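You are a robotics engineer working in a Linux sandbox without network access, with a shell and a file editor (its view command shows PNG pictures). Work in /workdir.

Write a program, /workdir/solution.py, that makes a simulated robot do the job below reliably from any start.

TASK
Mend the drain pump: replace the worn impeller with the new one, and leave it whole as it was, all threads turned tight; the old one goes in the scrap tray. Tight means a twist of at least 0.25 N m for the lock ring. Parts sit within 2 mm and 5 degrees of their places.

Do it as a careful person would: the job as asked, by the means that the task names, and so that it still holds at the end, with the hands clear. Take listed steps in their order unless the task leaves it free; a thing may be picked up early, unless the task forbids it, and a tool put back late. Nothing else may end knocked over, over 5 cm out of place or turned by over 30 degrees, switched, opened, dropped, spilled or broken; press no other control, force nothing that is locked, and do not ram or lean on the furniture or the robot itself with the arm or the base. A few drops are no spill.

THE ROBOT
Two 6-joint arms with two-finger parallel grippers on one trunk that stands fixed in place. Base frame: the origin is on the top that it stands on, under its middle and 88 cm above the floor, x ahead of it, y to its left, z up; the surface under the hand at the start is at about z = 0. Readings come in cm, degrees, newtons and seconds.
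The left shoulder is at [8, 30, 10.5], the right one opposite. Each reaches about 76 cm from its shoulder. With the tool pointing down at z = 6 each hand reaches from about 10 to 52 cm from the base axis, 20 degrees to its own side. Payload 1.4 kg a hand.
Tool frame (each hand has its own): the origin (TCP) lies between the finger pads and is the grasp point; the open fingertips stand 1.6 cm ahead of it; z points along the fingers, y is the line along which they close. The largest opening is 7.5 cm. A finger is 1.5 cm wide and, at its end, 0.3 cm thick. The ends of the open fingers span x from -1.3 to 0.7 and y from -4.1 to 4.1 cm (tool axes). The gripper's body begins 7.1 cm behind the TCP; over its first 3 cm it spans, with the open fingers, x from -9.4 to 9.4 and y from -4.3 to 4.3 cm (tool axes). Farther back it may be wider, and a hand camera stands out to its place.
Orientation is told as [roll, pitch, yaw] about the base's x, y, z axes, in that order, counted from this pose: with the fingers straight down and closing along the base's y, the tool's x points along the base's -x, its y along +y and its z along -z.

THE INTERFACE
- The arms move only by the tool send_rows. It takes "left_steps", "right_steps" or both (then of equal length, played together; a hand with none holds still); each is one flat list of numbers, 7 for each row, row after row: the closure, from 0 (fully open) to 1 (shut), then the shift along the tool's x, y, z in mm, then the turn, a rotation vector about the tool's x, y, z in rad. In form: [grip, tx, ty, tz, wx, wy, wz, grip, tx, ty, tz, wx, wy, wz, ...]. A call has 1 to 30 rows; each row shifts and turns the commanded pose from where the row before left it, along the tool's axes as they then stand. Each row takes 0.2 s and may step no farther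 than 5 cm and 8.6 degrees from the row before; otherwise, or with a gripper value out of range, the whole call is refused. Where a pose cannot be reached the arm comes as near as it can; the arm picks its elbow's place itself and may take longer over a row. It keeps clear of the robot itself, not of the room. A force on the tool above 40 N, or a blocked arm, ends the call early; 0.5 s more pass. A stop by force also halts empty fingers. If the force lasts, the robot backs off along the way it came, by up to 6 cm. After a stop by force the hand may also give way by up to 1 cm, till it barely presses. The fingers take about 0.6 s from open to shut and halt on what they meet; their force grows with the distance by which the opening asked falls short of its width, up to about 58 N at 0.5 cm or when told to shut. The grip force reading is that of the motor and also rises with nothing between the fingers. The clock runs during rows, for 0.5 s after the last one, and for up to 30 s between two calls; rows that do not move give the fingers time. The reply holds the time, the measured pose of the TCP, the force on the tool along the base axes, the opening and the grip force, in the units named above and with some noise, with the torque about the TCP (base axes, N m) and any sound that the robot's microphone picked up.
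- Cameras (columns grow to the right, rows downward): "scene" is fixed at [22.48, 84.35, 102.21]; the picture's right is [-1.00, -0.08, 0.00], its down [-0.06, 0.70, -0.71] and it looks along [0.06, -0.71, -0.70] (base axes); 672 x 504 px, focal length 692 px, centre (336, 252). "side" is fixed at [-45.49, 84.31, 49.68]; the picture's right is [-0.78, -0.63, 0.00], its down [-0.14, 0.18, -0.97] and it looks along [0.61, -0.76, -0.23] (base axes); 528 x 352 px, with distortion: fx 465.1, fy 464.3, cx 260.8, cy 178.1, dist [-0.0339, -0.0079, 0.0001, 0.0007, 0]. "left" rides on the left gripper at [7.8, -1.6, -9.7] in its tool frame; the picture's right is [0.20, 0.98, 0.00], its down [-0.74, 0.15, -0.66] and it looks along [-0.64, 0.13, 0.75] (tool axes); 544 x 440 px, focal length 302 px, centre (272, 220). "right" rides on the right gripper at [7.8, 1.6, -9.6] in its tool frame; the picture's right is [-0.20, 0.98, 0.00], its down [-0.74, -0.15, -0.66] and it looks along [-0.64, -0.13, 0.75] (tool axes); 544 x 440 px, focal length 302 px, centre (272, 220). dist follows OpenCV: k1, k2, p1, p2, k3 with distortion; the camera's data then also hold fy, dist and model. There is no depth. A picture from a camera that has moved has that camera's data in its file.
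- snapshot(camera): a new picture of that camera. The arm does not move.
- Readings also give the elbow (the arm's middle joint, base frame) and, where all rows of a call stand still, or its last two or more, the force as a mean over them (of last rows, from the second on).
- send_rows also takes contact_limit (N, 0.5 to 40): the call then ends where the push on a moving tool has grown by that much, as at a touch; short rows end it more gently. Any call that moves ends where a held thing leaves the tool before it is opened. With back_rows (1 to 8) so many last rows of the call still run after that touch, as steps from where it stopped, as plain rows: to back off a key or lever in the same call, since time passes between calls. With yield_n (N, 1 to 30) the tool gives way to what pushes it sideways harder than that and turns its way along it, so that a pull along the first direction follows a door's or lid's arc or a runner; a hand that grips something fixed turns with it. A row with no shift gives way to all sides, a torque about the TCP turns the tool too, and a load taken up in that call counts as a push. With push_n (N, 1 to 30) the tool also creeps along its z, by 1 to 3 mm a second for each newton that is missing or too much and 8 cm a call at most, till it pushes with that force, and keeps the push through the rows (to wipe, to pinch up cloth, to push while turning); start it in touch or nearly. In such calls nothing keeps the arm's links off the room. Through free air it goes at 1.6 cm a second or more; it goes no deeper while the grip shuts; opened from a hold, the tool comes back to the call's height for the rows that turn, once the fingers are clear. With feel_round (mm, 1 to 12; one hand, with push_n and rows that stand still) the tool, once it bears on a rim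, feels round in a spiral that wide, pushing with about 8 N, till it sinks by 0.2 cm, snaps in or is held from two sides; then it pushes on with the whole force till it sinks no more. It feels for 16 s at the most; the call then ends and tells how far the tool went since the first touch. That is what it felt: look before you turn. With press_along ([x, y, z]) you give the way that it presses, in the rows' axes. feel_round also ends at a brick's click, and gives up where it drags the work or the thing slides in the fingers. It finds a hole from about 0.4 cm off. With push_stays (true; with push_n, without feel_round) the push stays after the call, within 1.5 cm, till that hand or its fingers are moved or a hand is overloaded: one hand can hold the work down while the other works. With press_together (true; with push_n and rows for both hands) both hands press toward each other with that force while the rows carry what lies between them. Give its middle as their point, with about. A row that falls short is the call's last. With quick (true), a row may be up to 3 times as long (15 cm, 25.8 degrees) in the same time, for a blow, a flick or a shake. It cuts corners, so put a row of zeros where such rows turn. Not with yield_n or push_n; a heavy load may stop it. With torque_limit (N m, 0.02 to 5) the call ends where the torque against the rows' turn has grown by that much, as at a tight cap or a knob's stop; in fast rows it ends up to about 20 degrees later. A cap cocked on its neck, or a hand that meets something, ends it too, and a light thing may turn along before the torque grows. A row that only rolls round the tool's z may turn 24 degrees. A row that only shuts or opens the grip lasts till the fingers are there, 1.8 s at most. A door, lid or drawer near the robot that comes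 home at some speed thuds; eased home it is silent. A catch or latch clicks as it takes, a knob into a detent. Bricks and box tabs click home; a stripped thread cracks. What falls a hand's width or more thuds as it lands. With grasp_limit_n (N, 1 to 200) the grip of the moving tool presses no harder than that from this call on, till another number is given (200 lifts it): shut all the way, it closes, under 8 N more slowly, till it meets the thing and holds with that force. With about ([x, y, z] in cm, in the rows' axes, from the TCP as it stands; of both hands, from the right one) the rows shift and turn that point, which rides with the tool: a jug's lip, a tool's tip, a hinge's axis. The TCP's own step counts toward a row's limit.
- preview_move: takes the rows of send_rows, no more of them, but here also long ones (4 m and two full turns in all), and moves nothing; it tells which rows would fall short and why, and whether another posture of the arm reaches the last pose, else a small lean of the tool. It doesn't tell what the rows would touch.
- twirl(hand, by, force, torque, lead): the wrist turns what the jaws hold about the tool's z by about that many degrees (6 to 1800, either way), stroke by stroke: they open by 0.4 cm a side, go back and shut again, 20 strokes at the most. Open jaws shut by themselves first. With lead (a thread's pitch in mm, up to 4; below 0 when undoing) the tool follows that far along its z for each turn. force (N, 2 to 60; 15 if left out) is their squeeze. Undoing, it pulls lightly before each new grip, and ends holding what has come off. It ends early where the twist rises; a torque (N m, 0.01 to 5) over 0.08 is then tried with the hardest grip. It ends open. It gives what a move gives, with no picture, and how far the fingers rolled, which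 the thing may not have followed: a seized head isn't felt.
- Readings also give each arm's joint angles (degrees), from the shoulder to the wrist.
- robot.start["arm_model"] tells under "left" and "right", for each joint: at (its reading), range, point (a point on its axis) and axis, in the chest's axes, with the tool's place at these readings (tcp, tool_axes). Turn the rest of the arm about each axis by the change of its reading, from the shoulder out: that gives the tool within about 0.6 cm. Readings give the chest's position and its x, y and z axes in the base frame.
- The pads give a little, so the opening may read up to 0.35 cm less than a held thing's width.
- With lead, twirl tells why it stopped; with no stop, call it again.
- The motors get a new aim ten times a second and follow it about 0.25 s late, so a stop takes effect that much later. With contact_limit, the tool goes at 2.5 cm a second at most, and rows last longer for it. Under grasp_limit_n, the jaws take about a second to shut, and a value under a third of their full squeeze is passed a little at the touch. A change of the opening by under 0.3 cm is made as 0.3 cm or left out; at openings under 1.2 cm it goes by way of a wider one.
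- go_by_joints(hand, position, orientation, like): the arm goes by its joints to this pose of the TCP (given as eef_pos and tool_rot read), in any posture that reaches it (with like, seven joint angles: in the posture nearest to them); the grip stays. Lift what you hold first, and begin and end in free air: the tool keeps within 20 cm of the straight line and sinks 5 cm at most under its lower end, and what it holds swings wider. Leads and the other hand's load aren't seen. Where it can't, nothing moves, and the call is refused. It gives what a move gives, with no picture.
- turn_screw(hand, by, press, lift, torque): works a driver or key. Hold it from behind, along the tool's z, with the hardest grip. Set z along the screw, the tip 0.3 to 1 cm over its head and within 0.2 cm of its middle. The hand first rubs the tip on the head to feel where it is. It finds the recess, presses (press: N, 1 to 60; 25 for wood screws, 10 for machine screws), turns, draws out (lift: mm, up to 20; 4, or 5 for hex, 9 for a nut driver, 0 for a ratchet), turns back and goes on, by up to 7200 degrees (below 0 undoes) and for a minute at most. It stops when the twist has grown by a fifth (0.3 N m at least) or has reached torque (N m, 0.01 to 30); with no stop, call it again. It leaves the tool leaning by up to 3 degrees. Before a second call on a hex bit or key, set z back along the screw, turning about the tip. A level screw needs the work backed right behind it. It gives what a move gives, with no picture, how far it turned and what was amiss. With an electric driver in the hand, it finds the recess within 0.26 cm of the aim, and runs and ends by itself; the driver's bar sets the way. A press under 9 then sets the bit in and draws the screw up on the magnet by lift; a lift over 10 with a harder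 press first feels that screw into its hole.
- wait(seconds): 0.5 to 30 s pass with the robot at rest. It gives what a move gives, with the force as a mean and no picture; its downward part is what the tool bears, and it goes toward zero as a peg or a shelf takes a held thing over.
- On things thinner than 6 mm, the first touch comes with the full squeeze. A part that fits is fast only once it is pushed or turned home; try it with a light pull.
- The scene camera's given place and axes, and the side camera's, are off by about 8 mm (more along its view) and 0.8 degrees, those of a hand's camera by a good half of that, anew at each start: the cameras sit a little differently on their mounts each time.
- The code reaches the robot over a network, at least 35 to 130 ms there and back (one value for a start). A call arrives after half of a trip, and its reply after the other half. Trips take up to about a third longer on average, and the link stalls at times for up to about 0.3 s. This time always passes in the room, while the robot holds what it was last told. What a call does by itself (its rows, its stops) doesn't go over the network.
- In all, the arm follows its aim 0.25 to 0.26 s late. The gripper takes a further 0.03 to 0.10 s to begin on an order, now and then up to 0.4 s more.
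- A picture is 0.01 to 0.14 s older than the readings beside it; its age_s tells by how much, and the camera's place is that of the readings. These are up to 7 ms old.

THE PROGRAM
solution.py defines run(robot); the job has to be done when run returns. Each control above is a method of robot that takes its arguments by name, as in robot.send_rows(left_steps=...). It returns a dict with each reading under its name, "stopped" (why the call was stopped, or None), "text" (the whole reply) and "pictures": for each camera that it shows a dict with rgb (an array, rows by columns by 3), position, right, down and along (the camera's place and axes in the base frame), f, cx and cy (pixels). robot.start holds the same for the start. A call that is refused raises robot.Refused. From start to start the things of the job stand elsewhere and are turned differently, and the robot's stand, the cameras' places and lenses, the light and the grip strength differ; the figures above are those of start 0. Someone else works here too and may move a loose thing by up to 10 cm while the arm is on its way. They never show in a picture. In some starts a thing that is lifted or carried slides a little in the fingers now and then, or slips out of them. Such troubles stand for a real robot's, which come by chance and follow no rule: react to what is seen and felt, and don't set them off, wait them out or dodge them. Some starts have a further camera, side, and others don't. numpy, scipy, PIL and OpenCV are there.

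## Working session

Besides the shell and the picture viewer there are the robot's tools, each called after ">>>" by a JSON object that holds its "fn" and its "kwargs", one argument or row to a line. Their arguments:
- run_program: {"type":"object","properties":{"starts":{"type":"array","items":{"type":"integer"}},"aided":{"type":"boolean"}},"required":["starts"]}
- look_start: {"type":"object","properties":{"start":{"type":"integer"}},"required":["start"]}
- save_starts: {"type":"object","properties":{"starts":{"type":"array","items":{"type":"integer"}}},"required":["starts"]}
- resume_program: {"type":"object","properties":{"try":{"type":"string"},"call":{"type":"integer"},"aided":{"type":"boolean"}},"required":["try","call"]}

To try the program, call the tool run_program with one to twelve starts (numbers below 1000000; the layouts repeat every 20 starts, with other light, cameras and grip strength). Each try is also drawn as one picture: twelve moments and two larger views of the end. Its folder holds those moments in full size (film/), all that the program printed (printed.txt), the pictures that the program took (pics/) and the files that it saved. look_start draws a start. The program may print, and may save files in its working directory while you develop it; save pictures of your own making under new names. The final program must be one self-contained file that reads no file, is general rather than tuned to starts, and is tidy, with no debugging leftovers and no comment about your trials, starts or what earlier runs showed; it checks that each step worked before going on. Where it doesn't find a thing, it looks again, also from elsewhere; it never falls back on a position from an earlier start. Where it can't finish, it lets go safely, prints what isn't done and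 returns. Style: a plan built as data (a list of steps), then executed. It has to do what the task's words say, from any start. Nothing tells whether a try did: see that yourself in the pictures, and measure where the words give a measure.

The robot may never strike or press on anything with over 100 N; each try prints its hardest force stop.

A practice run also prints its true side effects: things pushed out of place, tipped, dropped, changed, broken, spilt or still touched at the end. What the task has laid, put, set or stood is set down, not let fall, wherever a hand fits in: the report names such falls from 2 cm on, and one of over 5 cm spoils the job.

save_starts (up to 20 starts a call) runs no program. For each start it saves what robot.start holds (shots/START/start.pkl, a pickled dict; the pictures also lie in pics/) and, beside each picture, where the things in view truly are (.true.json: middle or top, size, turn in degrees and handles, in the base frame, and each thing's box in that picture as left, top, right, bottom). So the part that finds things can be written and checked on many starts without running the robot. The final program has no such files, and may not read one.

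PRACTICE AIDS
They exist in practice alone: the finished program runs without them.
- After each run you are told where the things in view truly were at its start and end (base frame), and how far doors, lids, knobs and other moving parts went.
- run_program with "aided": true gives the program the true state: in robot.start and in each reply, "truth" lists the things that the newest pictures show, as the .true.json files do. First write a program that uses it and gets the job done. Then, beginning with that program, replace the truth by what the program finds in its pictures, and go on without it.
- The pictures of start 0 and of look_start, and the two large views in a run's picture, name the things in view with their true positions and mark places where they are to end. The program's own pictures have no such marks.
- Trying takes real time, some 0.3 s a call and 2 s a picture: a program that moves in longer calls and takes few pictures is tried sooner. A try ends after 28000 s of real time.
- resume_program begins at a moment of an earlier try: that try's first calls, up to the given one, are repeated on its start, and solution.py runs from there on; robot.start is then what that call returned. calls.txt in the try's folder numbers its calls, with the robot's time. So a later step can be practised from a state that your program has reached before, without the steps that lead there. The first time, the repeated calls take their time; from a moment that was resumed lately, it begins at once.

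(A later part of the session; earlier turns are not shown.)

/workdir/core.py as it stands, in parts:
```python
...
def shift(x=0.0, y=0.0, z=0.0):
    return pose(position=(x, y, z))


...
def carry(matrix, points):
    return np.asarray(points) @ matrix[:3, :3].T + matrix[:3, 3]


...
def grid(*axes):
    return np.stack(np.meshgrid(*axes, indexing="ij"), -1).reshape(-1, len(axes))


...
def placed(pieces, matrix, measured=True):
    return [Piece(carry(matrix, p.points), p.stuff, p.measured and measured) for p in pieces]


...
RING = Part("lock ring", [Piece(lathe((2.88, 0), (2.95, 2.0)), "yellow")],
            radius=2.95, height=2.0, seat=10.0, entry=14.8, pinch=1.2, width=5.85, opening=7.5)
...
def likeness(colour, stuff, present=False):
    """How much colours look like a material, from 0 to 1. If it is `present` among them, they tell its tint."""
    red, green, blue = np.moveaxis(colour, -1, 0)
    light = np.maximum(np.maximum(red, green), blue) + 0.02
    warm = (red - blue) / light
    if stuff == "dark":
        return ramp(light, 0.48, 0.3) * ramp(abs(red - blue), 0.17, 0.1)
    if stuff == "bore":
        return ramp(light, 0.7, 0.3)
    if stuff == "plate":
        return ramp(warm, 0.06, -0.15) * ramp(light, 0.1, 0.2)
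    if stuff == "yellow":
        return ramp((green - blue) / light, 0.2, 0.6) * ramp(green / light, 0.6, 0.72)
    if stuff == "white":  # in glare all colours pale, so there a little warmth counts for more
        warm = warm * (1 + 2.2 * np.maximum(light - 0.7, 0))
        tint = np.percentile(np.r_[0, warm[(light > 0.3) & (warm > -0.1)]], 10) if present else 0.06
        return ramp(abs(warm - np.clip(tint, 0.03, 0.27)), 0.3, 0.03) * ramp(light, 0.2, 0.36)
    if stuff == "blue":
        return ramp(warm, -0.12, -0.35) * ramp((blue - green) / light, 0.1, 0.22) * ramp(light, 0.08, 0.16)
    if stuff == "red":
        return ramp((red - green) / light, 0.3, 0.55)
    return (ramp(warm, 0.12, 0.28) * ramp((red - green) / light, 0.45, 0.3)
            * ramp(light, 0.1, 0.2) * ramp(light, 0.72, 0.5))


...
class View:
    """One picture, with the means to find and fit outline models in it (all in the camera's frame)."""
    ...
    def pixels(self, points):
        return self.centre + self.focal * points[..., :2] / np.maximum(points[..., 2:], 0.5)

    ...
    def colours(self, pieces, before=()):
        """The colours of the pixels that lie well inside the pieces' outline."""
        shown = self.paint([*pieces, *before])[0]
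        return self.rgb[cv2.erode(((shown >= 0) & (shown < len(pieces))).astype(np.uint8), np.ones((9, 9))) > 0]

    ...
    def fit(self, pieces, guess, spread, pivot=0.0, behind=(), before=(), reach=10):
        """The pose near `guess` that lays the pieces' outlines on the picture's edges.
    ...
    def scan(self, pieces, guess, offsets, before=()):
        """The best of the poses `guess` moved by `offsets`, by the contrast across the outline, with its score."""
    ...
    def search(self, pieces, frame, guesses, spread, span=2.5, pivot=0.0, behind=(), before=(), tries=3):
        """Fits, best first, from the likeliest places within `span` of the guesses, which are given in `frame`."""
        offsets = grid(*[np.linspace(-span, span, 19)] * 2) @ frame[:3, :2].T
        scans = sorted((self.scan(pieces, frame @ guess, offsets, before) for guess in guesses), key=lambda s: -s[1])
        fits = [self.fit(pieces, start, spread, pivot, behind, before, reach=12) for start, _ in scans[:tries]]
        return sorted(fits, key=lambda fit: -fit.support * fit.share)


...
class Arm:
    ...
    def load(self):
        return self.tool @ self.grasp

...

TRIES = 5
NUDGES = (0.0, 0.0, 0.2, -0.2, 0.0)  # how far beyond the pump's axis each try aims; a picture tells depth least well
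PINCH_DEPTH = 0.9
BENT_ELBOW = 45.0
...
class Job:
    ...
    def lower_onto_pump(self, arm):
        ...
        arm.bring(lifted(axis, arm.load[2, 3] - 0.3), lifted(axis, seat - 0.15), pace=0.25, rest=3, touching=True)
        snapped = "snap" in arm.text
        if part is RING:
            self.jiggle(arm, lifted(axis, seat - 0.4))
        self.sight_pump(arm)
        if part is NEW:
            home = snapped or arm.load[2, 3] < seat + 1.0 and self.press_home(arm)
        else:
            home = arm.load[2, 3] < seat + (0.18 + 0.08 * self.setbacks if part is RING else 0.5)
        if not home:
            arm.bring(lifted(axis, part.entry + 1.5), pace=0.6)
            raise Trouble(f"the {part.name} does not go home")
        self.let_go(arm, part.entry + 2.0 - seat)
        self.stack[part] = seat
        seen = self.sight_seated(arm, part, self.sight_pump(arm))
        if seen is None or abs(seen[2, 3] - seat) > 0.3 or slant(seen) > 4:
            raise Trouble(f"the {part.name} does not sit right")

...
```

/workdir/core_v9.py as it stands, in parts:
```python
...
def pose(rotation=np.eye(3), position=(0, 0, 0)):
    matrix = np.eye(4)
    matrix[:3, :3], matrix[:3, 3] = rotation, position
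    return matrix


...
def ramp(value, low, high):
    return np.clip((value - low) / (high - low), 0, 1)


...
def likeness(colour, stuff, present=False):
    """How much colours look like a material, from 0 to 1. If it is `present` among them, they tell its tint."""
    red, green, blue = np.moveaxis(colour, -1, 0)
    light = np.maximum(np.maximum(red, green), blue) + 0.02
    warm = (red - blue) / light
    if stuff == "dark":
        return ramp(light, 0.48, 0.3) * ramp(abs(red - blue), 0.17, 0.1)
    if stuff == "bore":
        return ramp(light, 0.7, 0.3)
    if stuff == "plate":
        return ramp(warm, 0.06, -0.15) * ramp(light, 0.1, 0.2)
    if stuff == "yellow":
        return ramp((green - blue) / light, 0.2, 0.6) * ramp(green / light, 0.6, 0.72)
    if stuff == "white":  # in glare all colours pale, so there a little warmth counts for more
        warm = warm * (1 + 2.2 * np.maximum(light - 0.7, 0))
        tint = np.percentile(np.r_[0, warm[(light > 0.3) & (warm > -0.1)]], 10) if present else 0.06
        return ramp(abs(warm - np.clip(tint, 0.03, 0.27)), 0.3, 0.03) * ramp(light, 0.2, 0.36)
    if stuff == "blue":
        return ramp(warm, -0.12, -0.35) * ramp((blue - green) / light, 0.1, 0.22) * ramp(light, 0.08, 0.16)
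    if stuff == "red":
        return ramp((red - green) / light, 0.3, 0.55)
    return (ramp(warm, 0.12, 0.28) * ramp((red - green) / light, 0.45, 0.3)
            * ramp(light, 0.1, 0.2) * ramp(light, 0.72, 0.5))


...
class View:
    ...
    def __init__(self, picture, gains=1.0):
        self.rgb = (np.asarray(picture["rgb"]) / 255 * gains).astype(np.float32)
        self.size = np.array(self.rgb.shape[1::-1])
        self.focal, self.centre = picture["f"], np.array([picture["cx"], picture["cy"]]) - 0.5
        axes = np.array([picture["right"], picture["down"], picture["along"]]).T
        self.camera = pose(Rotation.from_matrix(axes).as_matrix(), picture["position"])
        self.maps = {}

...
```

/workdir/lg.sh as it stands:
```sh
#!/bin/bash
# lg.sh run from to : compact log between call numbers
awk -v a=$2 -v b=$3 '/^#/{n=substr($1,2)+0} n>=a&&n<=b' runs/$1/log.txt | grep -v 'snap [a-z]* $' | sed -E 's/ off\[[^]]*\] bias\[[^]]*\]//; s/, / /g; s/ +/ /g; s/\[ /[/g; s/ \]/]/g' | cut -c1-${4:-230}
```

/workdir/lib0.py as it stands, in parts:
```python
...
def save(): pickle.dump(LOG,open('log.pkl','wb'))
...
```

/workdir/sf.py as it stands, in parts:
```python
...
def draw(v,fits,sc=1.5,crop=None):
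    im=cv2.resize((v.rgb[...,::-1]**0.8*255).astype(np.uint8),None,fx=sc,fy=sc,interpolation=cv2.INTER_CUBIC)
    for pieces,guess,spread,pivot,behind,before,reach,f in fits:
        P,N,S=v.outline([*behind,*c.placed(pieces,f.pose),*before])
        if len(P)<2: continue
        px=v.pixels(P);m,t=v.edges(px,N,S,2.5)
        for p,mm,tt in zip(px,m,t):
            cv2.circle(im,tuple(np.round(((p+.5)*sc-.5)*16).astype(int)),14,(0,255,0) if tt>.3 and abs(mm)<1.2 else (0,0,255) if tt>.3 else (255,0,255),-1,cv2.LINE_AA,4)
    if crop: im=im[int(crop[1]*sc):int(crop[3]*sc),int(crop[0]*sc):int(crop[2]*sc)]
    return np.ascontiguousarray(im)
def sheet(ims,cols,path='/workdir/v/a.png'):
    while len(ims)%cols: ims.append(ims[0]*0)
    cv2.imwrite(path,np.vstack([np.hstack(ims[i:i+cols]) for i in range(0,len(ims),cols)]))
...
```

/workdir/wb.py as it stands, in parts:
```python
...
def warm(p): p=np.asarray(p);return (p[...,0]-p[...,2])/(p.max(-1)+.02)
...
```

```bash
cd /workdir && cat > bench.py <<'E'
"""bench.py mod1,mod2 level1,level2 kinds|all per : shares and errors of the fits on (over)exposed pictures"""
import os;os.environ['OMP_NUM_THREADS']=os.environ['OPENBLAS_NUM_THREADS']='1'
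import sys,pickle,importlib,numpy as np,cv2,core
from PIL import Image
from numpy.linalg import inv,norm
from multiprocessing import Pool
cv2.setNumThreads(1)
B=pickle.load(open('bench.pkl','rb'))
def view(m,b,level):
    raw=np.array(Image.open(b['pic']).convert('RGB'))
    if level: raw=np.clip(np.round(raw*max(1,level/b['level'])),0,255)
    return m.View(dict(rgb=raw,f=b['focal'],cx=b['centre'][0]+.5,cy=b['centre'][1]+.5,right=[1,0,0],down=[0,1,0],along=[0,0,1],position=[0,0,0]),b['gains']/b['gains'].mean())
def one(a):
    i,mod,level=a;b=B[i];m=importlib.import_module(mod);v=view(m,b,level)
    pieces,guess,spread,pivot,behind,before,reach=b['args']
    if b['kind'][1:]=='o' or b['kind']=='tray':
        g=core.shift(.7,-.6)@inv(b['eye'])@b['ref'].pose
        f=v.search(pieces,b['eye'],[g],spread,pivot=pivot,before=before)[0]
    else: f=v.fit(pieces,guess,spread,pivot,behind,before,reach)
    e=core.carry(inv(b['ref'].pose)@f.pose,[0,0,pivot])-[0,0,pivot]
    return f.share,f.support,norm(e[:2]),abs(e[2])
if __name__=='__main__':
    mods=sys.argv[1].split(',');levels=list(map(int,sys.argv[2].split(',')));per=int(sys.argv[4])
    kinds=sorted({b['kind'] for b in B}) if sys.argv[3]=='all' else sys.argv[3].split(',')
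    with Pool(2) as p:
        for k in kinds:
            I=[i for i,b in enumerate(B) if b['kind']==k];I=[I[j] for j in np.unique(np.linspace(0,len(I)-1,per).astype(int))]
            for level in levels:
                s=f'{k:7s}{len(I):3d} L{level:3d}'
                for mod in mods:
                    a=np.array(p.map(one,[(i,mod,level) for i in I]))
                    s+=' | sh %.2f %.2f %.2f xy %.2f %.2f z %.2f'%(*np.percentile(a[:,0],[0,10,50]),*np.percentile(a[:,2],[50,92]),np.percentile(a[:,3],92))
                print(s,flush=True)
E
time python bench.py core_v9 0,200,220 all 40
```

```text
Cl      40 L  0 | sh 0.62 0.86 0.90 xy 0.00 0.00 z 0.00
Cl      40 L200 | sh 0.36 0.53 0.83 xy 0.02 0.04 z 0.03
Cl      40 L220 | sh 0.33 0.51 0.77 xy 0.02 0.05 z 0.06
Co      40 L  0 | sh 0.69 0.77 0.86 xy 0.00 0.10 z 0.07
Co      40 L200 | sh 0.53 0.66 0.84 xy 0.02 0.37 z 0.26
Co      40 L220 | sh 0.17 0.60 0.76 xy 0.05 0.47 z 0.29
Cs      21 L  0 | sh 0.88 0.90 0.93 xy 0.00 0.01 z 0.00
Cs      21 L200 | sh 0.02 0.03 0.35 xy 0.04 0.09 z 2.07
Cs      21 L220 | sh 0.02 0.06 0.31 xy 0.06 0.08 z 2.05
Nl      40 L  0 | sh 0.48 0.66 0.81 xy 0.00 0.00 z 0.00
Nl      40 L200 | sh 0.53 0.59 0.79 xy 0.01 0.05 z 0.04
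Nl      40 L220 | sh 0.49 0.59 0.73 xy 0.02 0.05 z 0.05
No      40 L  0 | sh 0.57 0.62 0.74 xy 0.02 0.09 z 0.10
No      40 L200 | sh 0.16 0.33 0.71 xy 0.03 1.93 z 0.17
No      40 L220 | sh 0.18 0.33 0.65 xy 0.05 2.87 z 0.17
Ns      22 L  0 | sh 0.81 0.87 0.98 xy 0.00 0.00 z 0.00
Ns      22 L200 | sh 0.18 0.51 0.94 xy 0.00 0.02 z 0.60
Ns      22 L220 | sh 0.20 0.41 0.92 xy 0.00 0.03 z 0.78
Rl      40 L  0 | sh 0.71 0.75 0.82 xy 0.00 0.00 z 0.00
Rl      40 L200 | sh 0.70 0.73 0.82 xy 0.01 0.02 z 0.02
Rl      40 L220 | sh 0.64 0.71 0.82 xy 0.01 0.04 z 0.03
Ro      40 L  0 | sh 0.61 0.83 0.89 xy 0.00 0.00 z 0.01
Ro      40 L200 | sh 0.60 0.70 0.87 xy 0.01 0.03 z 0.04
Ro      40 L220 | sh 0.43 0.53 0.85 xy 0.01 0.03 z 0.04
Rs      40 L  0 | sh 0.78 0.79 0.83 xy 0.00 0.00 z 0.00
Rs      40 L200 | sh 0.15 0.77 0.81 xy 0.00 0.01 z 0.01
Rs      40 L220 | sh 0.14 0.73 0.81 xy 0.00 0.02 z 0.03
Tl      40 L  0 | sh 0.75 0.79 0.83 xy 0.00 0.00 z 0.00
Tl      40 L200 | sh 0.72 0.76 0.81 xy 0.01 0.03 z 0.05
Tl      40 L220 | sh 0.56 0.72 0.80 xy 0.02 0.27 z 0.10
To      40 L  0 | sh 0.71 0.81 0.90 xy 0.00 0.01 z 0.02
To      40 L200 | sh 0.42 0.76 0.86 xy 0.01 0.02 z 0.04
To      40 L220 | sh 0.39 0.70 0.84 xy 0.01 0.03 z 0.07
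Ts      22 L  0 | sh 0.66 0.80 0.93 xy 0.00 0.00 z 0.00
Ts      22 L200 | sh 0.01 0.08 0.77 xy 0.01 0.03 z 1.98
Ts      22 L220 | sh 0.01 0.02 0.40 xy 0.01 0.03 z 2.14
Wl      40 L  0 | sh 0.70 0.79 0.86 xy 0.00 0.00 z 0.00
Wl      40 L200 | sh 0.29 0.60 0.81 xy 0.01 0.04 z 0.06
Wl      40 L220 | sh 0.18 0.39 0.75 xy 0.01 0.06 z 0.05
Wo      26 L  0 | sh 0.64 0.71 0.81 xy 0.03 0.18 z 0.19
Wo      26 L200 | sh 0.33 0.47 0.56 xy 0.06 0.28 z 0.29
Wo      26 L220 | sh 0.29 0.39 0.46 xy 0.08 0.29 z 0.30
Ws       1 L  0 | sh 1.00 1.00 1.00 xy 0.00 0.00 z 0.00
Ws       1 L200 | sh 1.00 1.00 1.00 xy 0.00 0.00 z 0.00
Ws       1 L220 | sh 1.00 1.00 1.00 xy 0.00 0.00 z 0.00
fingers 40 L  0 | sh 0.75 0.80 0.84 xy 0.00 0.00 z 0.00
fingers 40 L200 | sh 0.05 0.76 0.85 xy 0.00 0.01 z 0.02
fingers 40 L220 | sh 0.00 0.70 0.78 xy 0.00 0.01 z 0.04
pump    40 L  0 | sh 0.71 0.76 0.86 xy 0.00 0.00 z 0.00
pump    40 L200 | sh 0.51 0.68 0.81 xy 0.01 0.04 z 0.04
pump    40 L220 | sh 0.45 0.62 0.80 xy 0.01 0.05 z 0.05
tray    40 L  0 | sh 0.75 0.78 0.83 xy 0.01 0.05 z 0.06
tray    40 L200 | sh 0.75 0.77 0.83 xy 0.02 0.08 z 0.09
tray    40 L220 | sh 0.74 0.78 0.83 xy 0.03 0.09 z 0.11
real	0m27.560s
user	0m46.487s
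sys	0m5.727s
```

```bash
cd /workdir && cat > bshow.py <<'E'
"""bshow.py mod level kinds count : worst samples of the bench"""
import sys,importlib,numpy as np,cv2,bench,core,sf
from numpy.linalg import inv
mod,level,kinds,cnt=sys.argv[1],int(sys.argv[2]),sys.argv[3].split(','),int(sys.argv[4]);m=importlib.import_module(mod);ims=[]
for k in kinds:
    I=[i for i,b in enumerate(bench.B) if b['kind']==k];I=[I[j] for j in np.unique(np.linspace(0,len(I)-1,40).astype(int))]
    R=sorted((bench.one((i,mod,level)),i) for i in I)
    for r,i in R[:2*cnt:2]:
        b=bench.B[i];v=bench.view(m,b,level);x,y=v.pixels(core.carry(b['ref'].pose,[0,0,b['args'][3]])).astype(int);x=np.clip(x,75,469);y=np.clip(y,75,365)
        v2=v;im=sf.draw(v,[(*b['args'],b['ref'])],2,(x-75,y-75,x+75,y+75))
        cv2.putText(im,f"{k} {r[0]:.2f} {b['run'][9:]} g{np.round(b['gains'],2)}",(2,12),0,.4,(255,0,0),1);ims.append(im)
        print(k,b['run'],b['n'],np.round(r,2),np.round(np.percentile(v.colours(core.placed(b['args'][0],b['ref'].pose),b['args'][5]).reshape(-1,3),[20,80],axis=0),2).tolist() if k!='fingers' or 1 else '')
sf.sheet(ims,min(6,len(ims)))
E
python bshow.py core_v9 220 Cs,Ts,Rs,Ns,Wo,Wl,fingers,Ro 3 2>&1 | cut -c1-230 | sed -E 's/([0-9]\.[0-9]{2})[0-9]+/\1/g'
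```

```text
Cs 037_start24064 243 [0.02 2.   0.01 1.47] [[0.57, 0.58, 0.56], [1.05, 0.99, 0.96]]
Cs 037_start27067 267 [0.06 8.38 0.07 1.84] [[0.59, 0.58, 0.54], [1.02, 1.0, 0.99]]
Cs 037_start20060 250 [0.06 8.4  0.03 1.86] [[0.5, 0.49, 0.48], [1.0, 1.0, 1.0]]
Ts 052_start55093 232 [0.01 1.46 0.03 2.16] [[0.28, 0.62, 1.04], [0.96, 0.99, 1.04]]
Ts 037_start26066 230 [0.02 2.   0.01 2.13] [[0.29, 0.63, 1.0], [0.76, 0.98, 1.0]]
Ts 037_start20060 225 [0.04 4.31 0.04 0.85] [[0.24, 0.53, 0.94], [0.81, 0.93, 1.0]]
Rs 037_start30070 62 [ 0.14 19.32  0.03  1.47] [[0.92, 0.99, 0.28], [0.92, 0.99, 0.37]]
Rs 037_start22062 44 [ 0.23 32.42  0.02  1.85] [[1.11, 1.0, 0.24], [1.11, 1.0, 0.44]]
Rs 046_start22062 278 [ 0.73 69.53  0.01  0.01] [[1.1, 1.0, 0.29], [1.1, 1.0, 0.42]]
Ns 046_start22062 199 [0.2  5.34 0.06 1.89] [[0.23, 0.21, 0.2], [1.08, 1.0, 0.91]]
Ns 037_start30070 217 [0.4  9.59 0.03 0.94] [[0.28, 0.3, 0.31], [0.92, 0.99, 1.08]]
Ns 037_start22062 261 [ 0.52 14.6   0.02  0.7 ] [[0.23, 0.22, 0.21], [1.08, 1.0, 0.91]]
Wo 052_start55093 163 [ 0.29 21.51  0.02  0.05] [[0.37, 0.25, 0.13], [0.85, 0.65, 0.42]]
Wo 037_start31071 167 [ 0.39 27.47  0.39  0.4 ] [[0.26, 0.16, 0.07], [0.65, 0.49, 0.32]]
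Wo 037_start20060 168 [ 0.41 30.99  0.06  0.08] [[0.33, 0.23, 0.13], [0.72, 0.55, 0.36]]
Wl 052_start55093 156 [ 0.18 11.32  0.04  0.03] [[0.46, 0.34, 0.2], [0.85, 0.65, 0.41]]
Wl 037_start21061 162 [ 0.24 14.75  0.01  0.01] [[0.52, 0.4, 0.25], [0.93, 0.71, 0.45]]
Wl 046_start35074 156 [ 0.39 25.67  0.03  0.03] [[0.44, 0.33, 0.2], [0.73, 0.56, 0.35]]
fingers 046_start36075 2 [0. 0. 0. 0.] [[0.31, 0.24, 0.19], [0.69, 0.61, 0.56]]
fingers 046_start7047 2 [  0.68 145.8    0.     0.02] [[0.26, 0.25, 0.21], [0.63, 0.64, 0.61]]
fingers 046_start36075 8 [  0.7  137.31   0.01   0.03] [[0.26, 0.21, 0.16], [0.72, 0.67, 0.65]]
Ro 052_start56094 124 [ 0.43 32.8   0.02  0.03] [[0.34, 0.25, 0.11], [0.95, 0.99, 0.65]]
Ro 037_start23063 119 [ 0.51 49.49  0.02  0.03] [[0.39, 0.27, 0.11], [1.0, 1.01, 0.6]]
Ro 046_start36075 250 [ 0.54 66.38  0.02  0.02] [[0.67, 0.51, 0.23], [0.92, 1.0, 0.63]]
```

View /workdir/v/a.png

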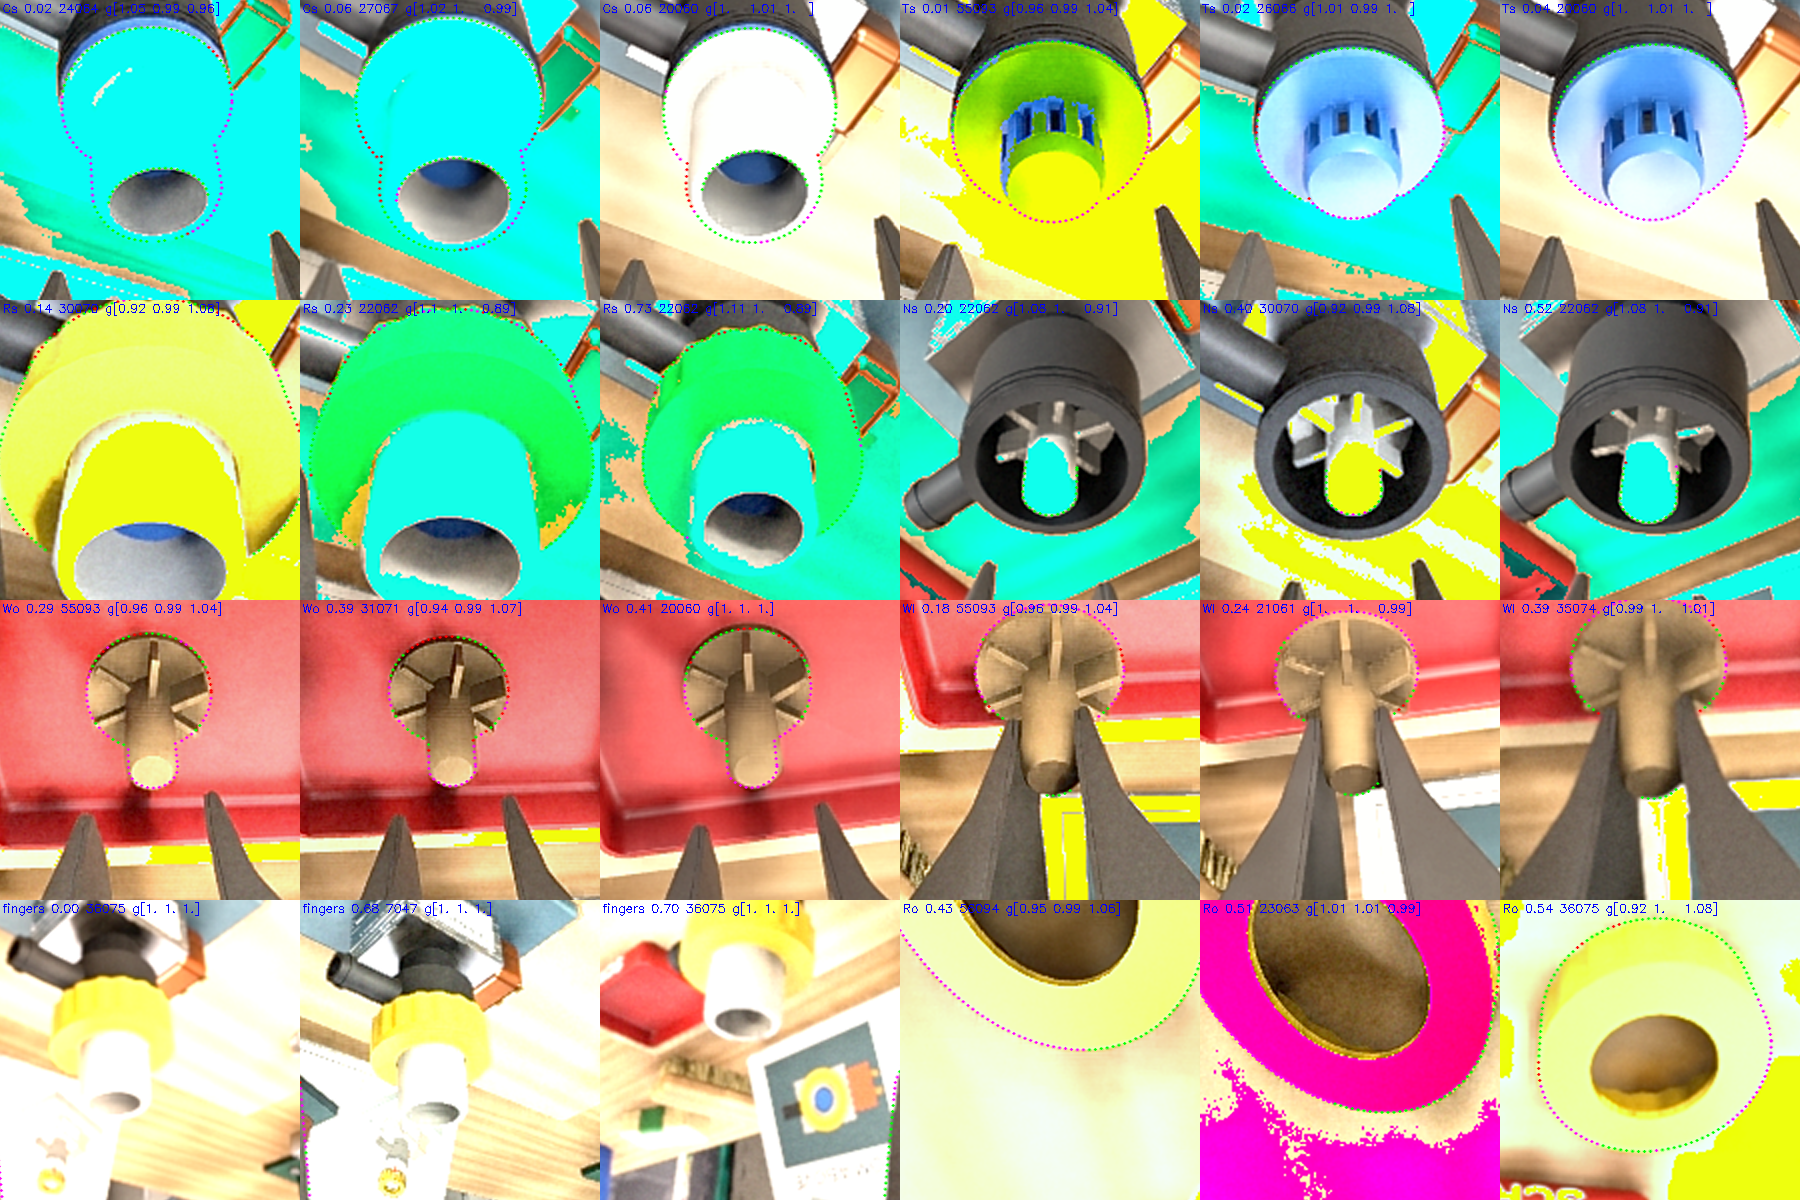

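```bash
cd /workdir && sed -i 's/(v.rgb\[...,::-1\]\*\*0.8\*255)/(np.clip(v.rgb[...,::-1],0,1)**0.8*255)/' sf.py && python - <<'E'
s=open('bench.py').read()
s=s.replace("    if b['kind'][1:]=='o' or","    if b['kind'][1:]=='s': guess=b['ref'].pose@core.shift(z=.15)\n    if b['kind'][1:]=='o' or")
open('bench.py','w').write(s)
base=open('core_v9.py').read()
old='''        self.rgb = (np.asarray(picture["rgb"]) / 255 * gains).astype(np.float32)
'''
fade='''        rgb = np.asarray(picture["rgb"]) / 255
        self.rgb = (rgb * gains ** (1 - rgb ** 8)).astype(np.float32)
'''
A=base.replace(old,fade);assert A!=base
open('vA.py','w').write(A)
w='warm = warm * (1 + 2.2 * np.maximum(light - 0.7, 0))'
bl='return ramp(warm, -0.12, -0.35) * ramp((blue - green) / light, 0.1, 0.22) * ramp(light, 0.08, 0.16)'
def var(name,kw,kb,span=None):
    s=A.replace(w,f'warm = warm * (1 + 2.2 * np.maximum(light - 0.7, 0) + {kw} * ramp(light, 0.96, 1.02))')
    s=s.replace(bl,f'g = 1 + {kb} * ramp(light, 0.9, 1.02)\n        return ramp(warm * g, -0.12, -0.35) * ramp((blue - green) / light * g, 0.1, 0.22) * ramp(light, 0.08, 0.16)')
    if span:
        s=s.replace('return ramp(abs(warm - np.clip(tint, 0.03, 0.27)), 0.3, 0.03)',f'span = np.clip(np.percentile(np.r_[0, warm[(light > 0.3) & (warm > -0.1)]], 75), {span}, 0.3) if present else 0.3\n        return ramp(abs(warm - np.clip(tint, 0.03, 0.27)), span, 0.03)')
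    open(name+'.py','w').write(s)
var('vB',1.0,1.5);var('vC',2.0,3.0);var('vD',0,5.0,0.12)
E
python bench.py core_v9,vA,vB,vC,vD 0,200,220 Cl,Co,Cs,Nl,No,Ns,Tl,To,Ts 45 | sed 's/ xy / /g; s/ z / /g; s/sh //g; s/0\./\./g'
```

```text
Cl      45 L  0 | .62 .86 .91 .00 .00 .00 | .61 .87 .91 .00 .00 .01 | .61 .87 .91 .00 .00 .01 | .61 .87 .91 .00 .00 .01 | .61 .87 .91 .00 .00 .01
Cl      45 L200 | .35 .51 .83 .01 .03 .04 | .64 .69 .84 .01 .04 .04 | .51 .69 .86 .02 .05 .06 | .54 .67 .86 .02 .12 .06 | .62 .69 .85 .01 .04 .05
Cl      45 L220 | .33 .46 .76 .02 .05 .04 | .60 .64 .77 .02 .05 .04 | .60 .64 .79 .02 .05 .05 | .58 .64 .80 .03 .05 .05 | .61 .66 .77 .02 .05 .05
Co      45 L  0 | .71 .75 .86 .00 .06 .04 | .70 .75 .86 .00 .06 .04 | .70 .75 .86 .00 .06 .04 | .70 .75 .86 .00 .06 .04 | .70 .75 .86 .00 .06 .04
Co      45 L200 | .58 .68 .85 .02 .24 .22 | .41 .69 .85 .01 .36 .24 | .57 .68 .86 .01 .38 .24 | .60 .68 .85 .01 .41 .29 | .41 .69 .85 .01 .36 .24
Co      45 L220 | .17 .59 .78 .04 .48 .27 | .36 .57 .77 .04 .38 .28 | .35 .59 .81 .04 .36 .26 | .35 .60 .78 .04 .38 .27 | .36 .57 .78 .04 .38 .28
Cs      21 L  0 | .88 .91 .93 .01 .02 .03 | .88 .91 .93 .01 .02 .03 | .88 .90 .93 .01 .02 .03 | .88 .90 .93 .01 .02 .03 | .88 .91 .93 .01 .02 .03
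Cs      21 L200 | .35 .41 .83 .04 .07 .12 | .57 .61 .83 .04 .07 .11 | .61 .65 .85 .04 .08 .13 | .61 .68 .84 .05 .08 .14 | .63 .65 .83 .04 .08 .13
Cs      21 L220 | .31 .36 .73 .06 .10 .27 | .45 .53 .71 .06 .09 .15 | .46 .53 .74 .06 .10 .16 | .47 .53 .75 .06 .10 .16 | .47 .54 .74 .06 .10 .16
Nl      45 L  0 | .48 .67 .81 .00 .00 .00 | .52 .67 .81 .00 .01 .01 | .52 .67 .82 .00 .01 .01 | .52 .67 .81 .00 .01 .01 | .43 .66 .82 .00 .02 .02
Nl      45 L200 | .53 .60 .79 .01 .03 .03 | .49 .66 .78 .01 .03 .03 | .51 .64 .79 .02 .03 .03 | .48 .65 .81 .01 .03 .03 | .48 .68 .80 .01 .03 .04
Nl      45 L220 | .49 .58 .73 .02 .04 .04 | .54 .62 .75 .02 .04 .03 | .43 .64 .76 .02 .04 .04 | .51 .64 .77 .02 .04 .03 | .50 .65 .78 .02 .04 .04
No      45 L  0 | .52 .64 .76 .01 .09 .14 | .53 .66 .75 .01 .09 .14 | .53 .66 .75 .01 .09 .14 | .53 .66 .75 .01 .09 .14 | .53 .66 .75 .01 .09 .14
No      45 L200 | .22 .30 .73 .03 2.01 .19 | .62 .65 .75 .03 .10 .14 | .61 .65 .74 .03 .12 .14 | .62 .65 .75 .03 .13 .14 | .62 .65 .75 .03 .10 .14
No      45 L220 | .17 .25 .69 .05 2.37 .19 | .59 .63 .71 .05 .16 .20 | .57 .65 .73 .05 .15 .21 | .51 .64 .72 .06 .21 .23 | .60 .64 .71 .05 .16 .20
Ns      22 L  0 | .80 .87 .98 .01 .01 .01 | .85 .91 .98 .01 .01 .01 | .85 .91 .98 .01 .01 .01 | .85 .91 .98 .01 .01 .01 | .26 .79 .97 .01 .01 .01
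Ns      22 L200 | .61 .82 .96 .01 .01 .04 | .80 .87 .96 .01 .01 .05 | .80 .87 .96 .01 .01 .05 | .80 .87 .96 .01 .01 .05 | .83 .89 .97 .01 .01 .05
Ns      22 L220 | .58 .85 .94 .01 .01 .05 | .77 .90 .96 .01 .01 .05 | .77 .88 .96 .01 .01 .05 | .64 .87 .96 .01 .01 .06 | .81 .91 .96 .01 .01 .05
Tl      45 L  0 | .74 .79 .82 .00 .00 .00 | .74 .79 .82 .00 .00 .00 | .74 .79 .82 .00 .00 .00 | .74 .79 .82 .00 .00 .00 | .74 .79 .82 .00 .00 .00
Tl      45 L200 | .71 .76 .79 .01 .16 .07 | .71 .77 .81 .01 .09 .07 | .72 .76 .81 .01 .02 .03 | .72 .77 .81 .01 .02 .03 | .72 .77 .81 .01 .02 .03
Tl      45 L220 | .61 .73 .79 .02 .30 .11 | .66 .72 .79 .02 .28 .12 | .70 .74 .80 .01 .08 .07 | .69 .74 .81 .01 .04 .06 | .68 .73 .80 .01 .03 .05
To      45 L  0 | .70 .82 .90 .00 .01 .01 | .70 .82 .90 .00 .01 .01 | .70 .82 .90 .00 .01 .01 | .70 .82 .90 .00 .01 .01 | .70 .82 .90 .00 .01 .01
To      45 L200 | .51 .77 .86 .01 .03 .04 | .37 .75 .86 .01 .02 .05 | .57 .78 .88 .01 .02 .04 | .62 .78 .88 .01 .02 .04 | .66 .79 .88 .01 .02 .04
To      45 L220 | .39 .73 .85 .01 .03 .07 | .39 .70 .85 .01 .03 .07 | .40 .76 .86 .01 .03 .06 | .43 .76 .87 .01 .03 .06 | .46 .76 .87 .01 .02 .06
Ts      22 L  0 | .65 .84 .92 .01 .02 .03 | .64 .83 .92 .01 .02 .03 | .71 .83 .92 .01 .02 .03 | .73 .83 .92 .01 .02 .03 | .74 .83 .92 .01 .02 .03
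Ts      22 L200 | .38 .44 .77 .01 .02 .04 | .40 .44 .81 .01 .02 .03 | .43 .76 .91 .01 .02 .05 | .46 .82 .92 .01 .02 .04 | .49 .87 .92 .01 .02 .04
Ts      22 L220 | .36 .39 .57 .01 .02 .03 | .36 .39 .60 .01 .02 .04 | .41 .45 .82 .01 .02 .05 | .42 .47 .87 .01 .02 .05 | .43 .51 .88 .01 .02 .06
```

```bash
cd /workdir && python - <<'E'
s=open('core_v9.py').read()
old='''        self.rgb = (np.asarray(picture["rgb"]) / 255 * gains).astype(np.float32)
'''
new='''        rgb = np.asarray(picture["rgb"]) / 255
        self.rgb = (rgb * gains ** (1 - rgb ** 8)).astype(np.float32)  # what is overexposed stays white
'''
assert old in s;s=s.replace(old,new)
old='''        return ramp(warm, -0.12, -0.35) * ramp((blue - green) / light, 0.1, 0.22) * ramp(light, 0.08, 0.16)
'''
new='''        boost = (1 + 3 * ramp(light, 0.9, 1.02)) / light
        return ramp((blue - red) * boost, 0.12, 0.35) * ramp((blue - green) * boost, 0.1, 0.22) * ramp(light, 0.08, 0.16)
'''
new='''        faint = light / (1 + 3 * ramp(light, 0.9, 1.02))  # in glare a faint blue is enough
        return ramp((blue - red) / faint, 0.12, 0.35) * ramp((blue - green) / faint, 0.1, 0.22) * ramp(light, 0.08, 0.16)
'''
new='''        hues = np.array([blue - red, blue - green]) / light * (1 + 3 * ramp(light, 0.9, 1.02))
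        return ramp(hues[0], 0.12, 0.35) * ramp(hues[1], 0.1, 0.22) * ramp(light, 0.08, 0.16)
'''
assert old in s;s=s.replace(old,new)
open('core.py','w').write(s)
import bench,core,sf,numpy as np,importlib
importlib.reload(core)
ims=[]
R=[]
for i,b in enumerate(bench.B):
    if b['kind']=='fingers':
        v=bench.view(core,b,0);col=v.colours(core.placed(b['args'][0][:4],b['ref'].pose)).max(1)
        R.append((bench.one((i,'core',200))[0],b['run'],b['side'],b['level'],np.percentile(col,[10,50,90]).round(2),i))
for r in sorted(R,key=lambda r:r[0])[:6]: print(r)
for r in sorted(R,key=lambda r:r[0])[:2]:
    b=bench.B[r[-1]]
    for level in(0,200): ims.append(sf.draw(bench.view(core,b,level),[(*b['args'],b['ref'])],0.8))
sf.sheet(ims,4)
E
```

```text
(0.046983902032056685, '046_start36075', 'right', np.float64(138.0), array([0.14, 0.27, 0.33]), 2334)
(0.7389039220569992, '037_start31071', 'right', np.float64(129.0), array([0.11, 0.18, 0.26]), 1463)
(0.7426006881943701, '052_start55093', 'right', np.float64(125.0), array([0.12, 0.16, 0.22]), 3065)
(0.7628706781962215, '046_start33072', 'right', np.float64(124.0), array([0.11, 0.15, 0.24]), 1896)
(0.7649187475732414, '037_start28068', 'right', np.float64(165.0), array([0.2 , 0.25, 0.35]), 1154)
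(0.7655464468180513, '046_start35074', 'right', np.float64(138.0), array([0.13, 0.19, 0.25]), 2190)
```

View /workdir/v/a.png

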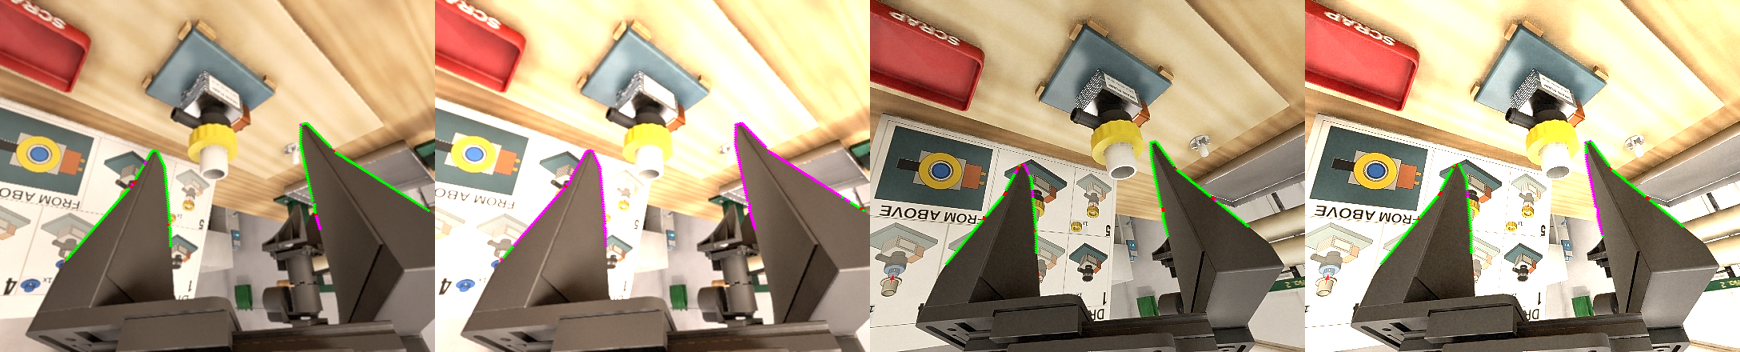

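```bash
cd /workdir && python - <<'E'
s=open('core.py').read()
old='''    if stuff == "dark":
        return ramp(light, 0.48, 0.3) * ramp(abs(red - blue), 0.17, 0.1)
'''
new='''    if stuff == "dark":
        exposure = np.clip(np.percentile(light, 20) / 0.27, 1, 1.6)
        return ramp(light / exposure, 0.48, 0.3) * ramp(abs(red - blue) / exposure, 0.17, 0.1)
'''
assert old in s;open('core.py','w').write(s.replace(old,new))
s=open('bench.py').read()
s=s.replace("    if b['kind'][1:]=='o' or","""    if b['kind']=='fingers':
        st,_=v.scan(pieces,core.shift(.7,-.5,.9)@b['ref'].pose,core.grid(*[np.linspace(-1.6,1.6,33)]*2,np.linspace(-2.7,2.7,19)))
        guess=v.fit(pieces,st,[.3,.3,.4,.25,.25,.25],pivot=1.0,reach=12).pose
    if b['kind'][1:]=='o' or""")
open('bench.py','w').write(s)
E
python bench.py core_v9,core 0,200,220 fingers,pump,Rs,Ro,No,Co,Ts,Cs 100 | sed 's/ xy / /g; s/ z / /g; s/sh //g; s/0\./\./g'
```

```text
fingers 46 L  0 | .75 .80 .84 .00 .01 .01 | .75 .80 .84 .00 .01 .01
fingers 46 L200 | .13 .77 .84 .00 .01 .02 | .75 .78 .86 .00 .01 .02
fingers 46 L220 | .08 .70 .78 .01 .01 .05 | .67 .77 .85 .01 .01 .03
pump   100 L  0 | .54 .77 .86 .00 .01 .01 | .54 .76 .86 .00 .01 .01
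pump   100 L200 | .24 .72 .81 .01 .04 .05 | .51 .72 .83 .01 .03 .04
pump   100 L220 | .21 .69 .80 .01 .05 .06 | .33 .70 .81 .01 .04 .06
Rs     100 L  0 | .64 .77 .82 .00 .01 .01 | .64 .78 .82 .00 .01 .01
Rs     100 L200 | .54 .76 .81 .01 .01 .01 | .56 .76 .81 .01 .01 .01
Rs     100 L220 | .49 .74 .80 .01 .01 .02 | .49 .75 .80 .01 .02 .02
Ro     100 L  0 | .72 .81 .89 .00 .01 .01 | .69 .81 .89 .00 .01 .01
Ro     100 L200 | .36 .76 .87 .01 .03 .04 | .35 .78 .88 .01 .03 .04
Ro     100 L220 | .28 .70 .86 .02 .04 .05 | .28 .71 .87 .02 .04 .05
No     100 L  0 | .52 .62 .73 .01 .09 .11 | .53 .63 .73 .01 .09 .11
No     100 L200 | .21 .33 .71 .03 1.99 .15 | .19 .64 .73 .04 .16 .13
No     100 L220 | .17 .30 .68 .06 2.07 .17 | .21 .60 .71 .06 .21 .18
Co     100 L  0 | .65 .74 .86 .00 .05 .05 | .65 .76 .86 .00 .07 .06
Co     100 L200 | .53 .66 .85 .02 .31 .23 | .38 .66 .84 .02 .37 .25
Co     100 L220 | .17 .59 .79 .05 .47 .25 | .35 .59 .80 .04 .36 .27
Ts      22 L  0 | .65 .84 .92 .01 .02 .03 | .73 .83 .92 .01 .02 .03
Ts      22 L200 | .38 .44 .77 .01 .02 .04 | .46 .82 .92 .01 .02 .04
Ts      22 L220 | .36 .39 .57 .01 .02 .03 | .42 .47 .87 .01 .02 .05
Cs      21 L  0 | .88 .91 .93 .01 .02 .03 | .88 .91 .93 .01 .02 .03
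Cs      21 L200 | .35 .41 .83 .04 .07 .12 | .57 .61 .83 .04 .07 .11
Cs      21 L220 | .31 .36 .73 .06 .10 .27 | .45 .53 .71 .06 .09 .15
```

```bash
cd /workdir; python - <<'E'
import glob,os
from PIL import Image,ImageDraw
fs=[f for f in sorted(glob.glob('runs/051_start55093/pics/*_left.png')) if int(os.path.basename(f)[:3])>100]
print([os.path.basename(f)[:3] for f in fs])
fs=fs[4:]
W,H=240,300;C=7
sheet=Image.new('RGB',(W*C,H*((len(fs)+C-1)//C)))
for i,f in enumerate(fs):
    im=Image.open(f).convert('RGB').crop((212,90,332,240)).resize((W,H),Image.LANCZOS)
    ImageDraw.Draw(im).text((3,3),os.path.basename(f),fill=(255,0,255))
    sheet.paste(im,((i%C)*W,(i//C)*H))
sheet.save('v/a.png')
E
./lg.sh 052_start55093 176 206 150 | grep -v -E 'File|\^|snap (left|right)$' | grep -E 'sight_load|snap|heard' | head -24
```

```text
['196', '198', '200', '202', '204', '210', '212', '214', '216', '219', '222', '224', '226', '228', '230', '234', '236', '238', '240', '242', '252']
 sight_load sup46 sh0.76 grasp[0.58 -0.01 3.47] pitch-14.4 at[-0.37 -0.22 12.49] ax[-0.5 -0.2]
 sight_load sup52 sh0.85 grasp[0.6 -0.02 3.41] pitch-14.4 at[-0.25 -0.17 12.16] ax[0.2 -0.1]
#187 snap left N[32.0 -5.2 12.9]y134t1
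 sight_load sup53 sh0.87 grasp[0.62 -0.02 3.36] pitch-14.4 at[-0.08 -0.2 11.18] ax[0.4 -0.5]
 sight_load sup54 sh0.89 grasp[0.62 -0.03 3.35] pitch-14.3 at[0.12 -0.12 10.83] ax[0.1 0.1]
#197 t308 l lower_onto_pump/press_home/bear_down n4 p[31.95 -4.42 11.79] F[-0.4 0.7 17.1] T[0.04 -0.11 -0.03] g1.18/53.2 N[32.0 -5.0 10.3]y135t0 heard
```

View /workdir/v/a.png

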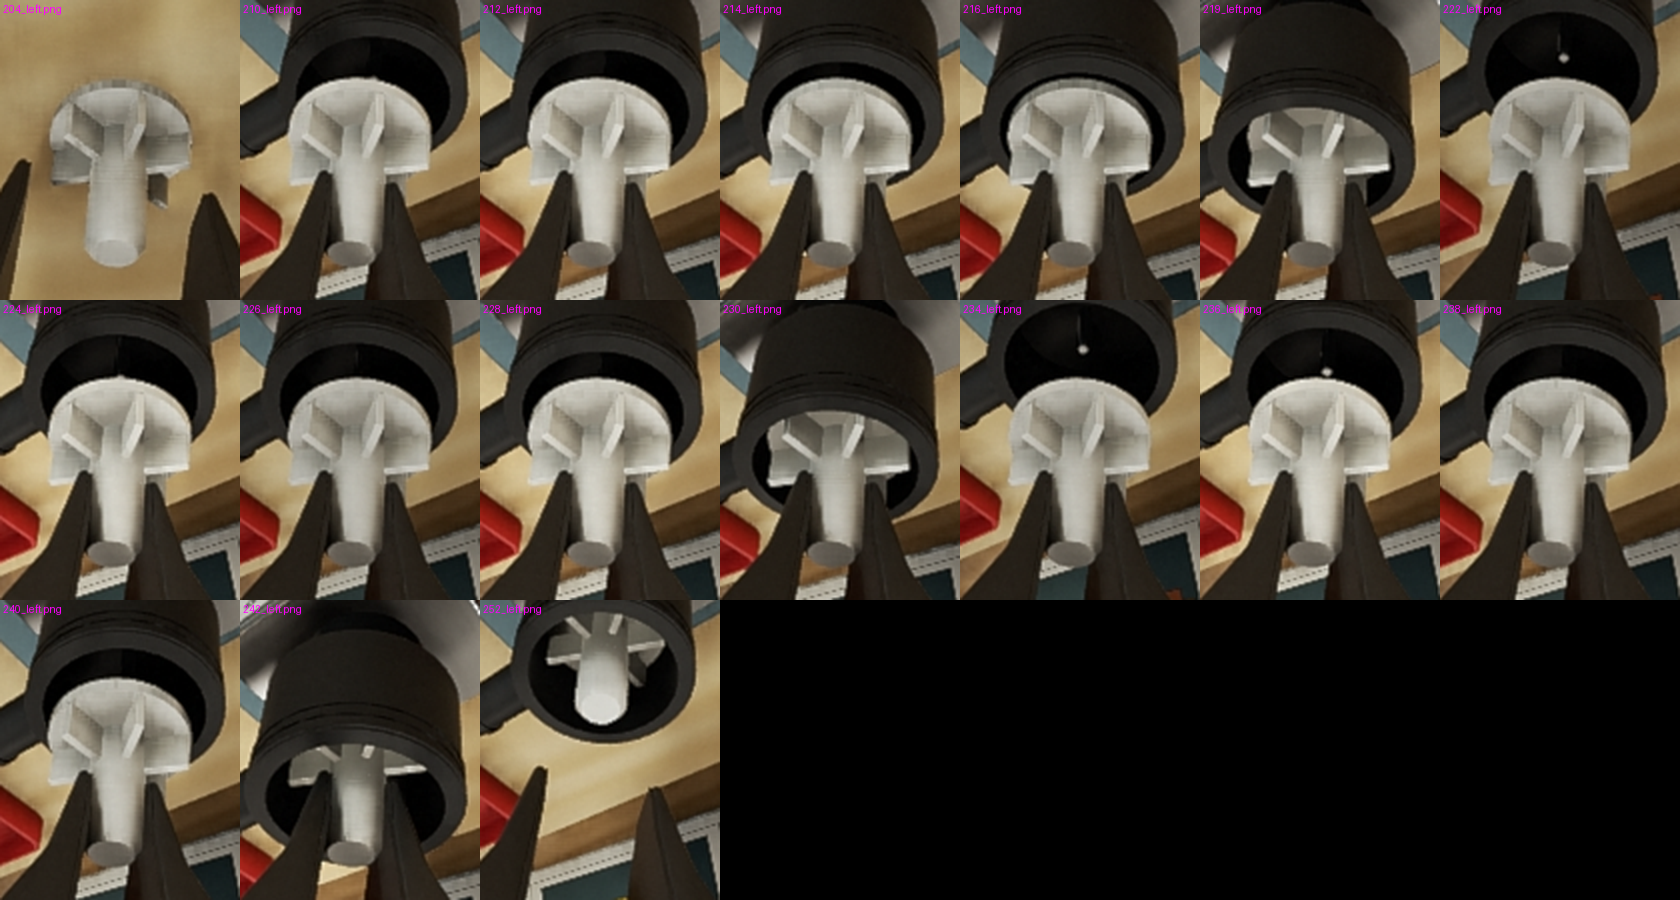

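```bash
cd /workdir && python - <<'E'
s=open('core.py').read()
old='''TRIES = 5
NUDGES = (0.0, 0.0, 0.2, -0.2, 0.0)  # how far beyond the pump's axis each try aims; a picture tells depth least well
'''
new='''NUDGES = (0, 0, 0.2, -0.2, 0, 0.1, -0.1)  # how far beyond the pump's axis each try aims: pictures tell depth least well
TRIES = len(NUDGES)
'''
assert old in s;s=s.replace(old,new)
old='''            home = arm.load[2, 3] < seat + (0.18 + 0.08 * self.setbacks if part is RING else 0.5)
'''
new='''            home = arm.load[2, 3] < seat + (min(0.18 + 0.08 * self.setbacks, 0.5) if part is RING else 0.5)
'''
assert old in s;s=s.replace(old,new)
open('core.py','w').write(s)
E
awk 'length > 120' core.py; cp core.py core_v10.py; ls shots/0 shots/0/pics
```

```text
shots/0:
pics
start.pkl

shots/0/pics:
000_left.json
000_left.png
000_left.true.json
000_right.json
000_right.png
000_right.true.json
000_scene.json
000_scene.png
000_scene.true.json
000_side.json
000_side.png
000_side.true.json
```

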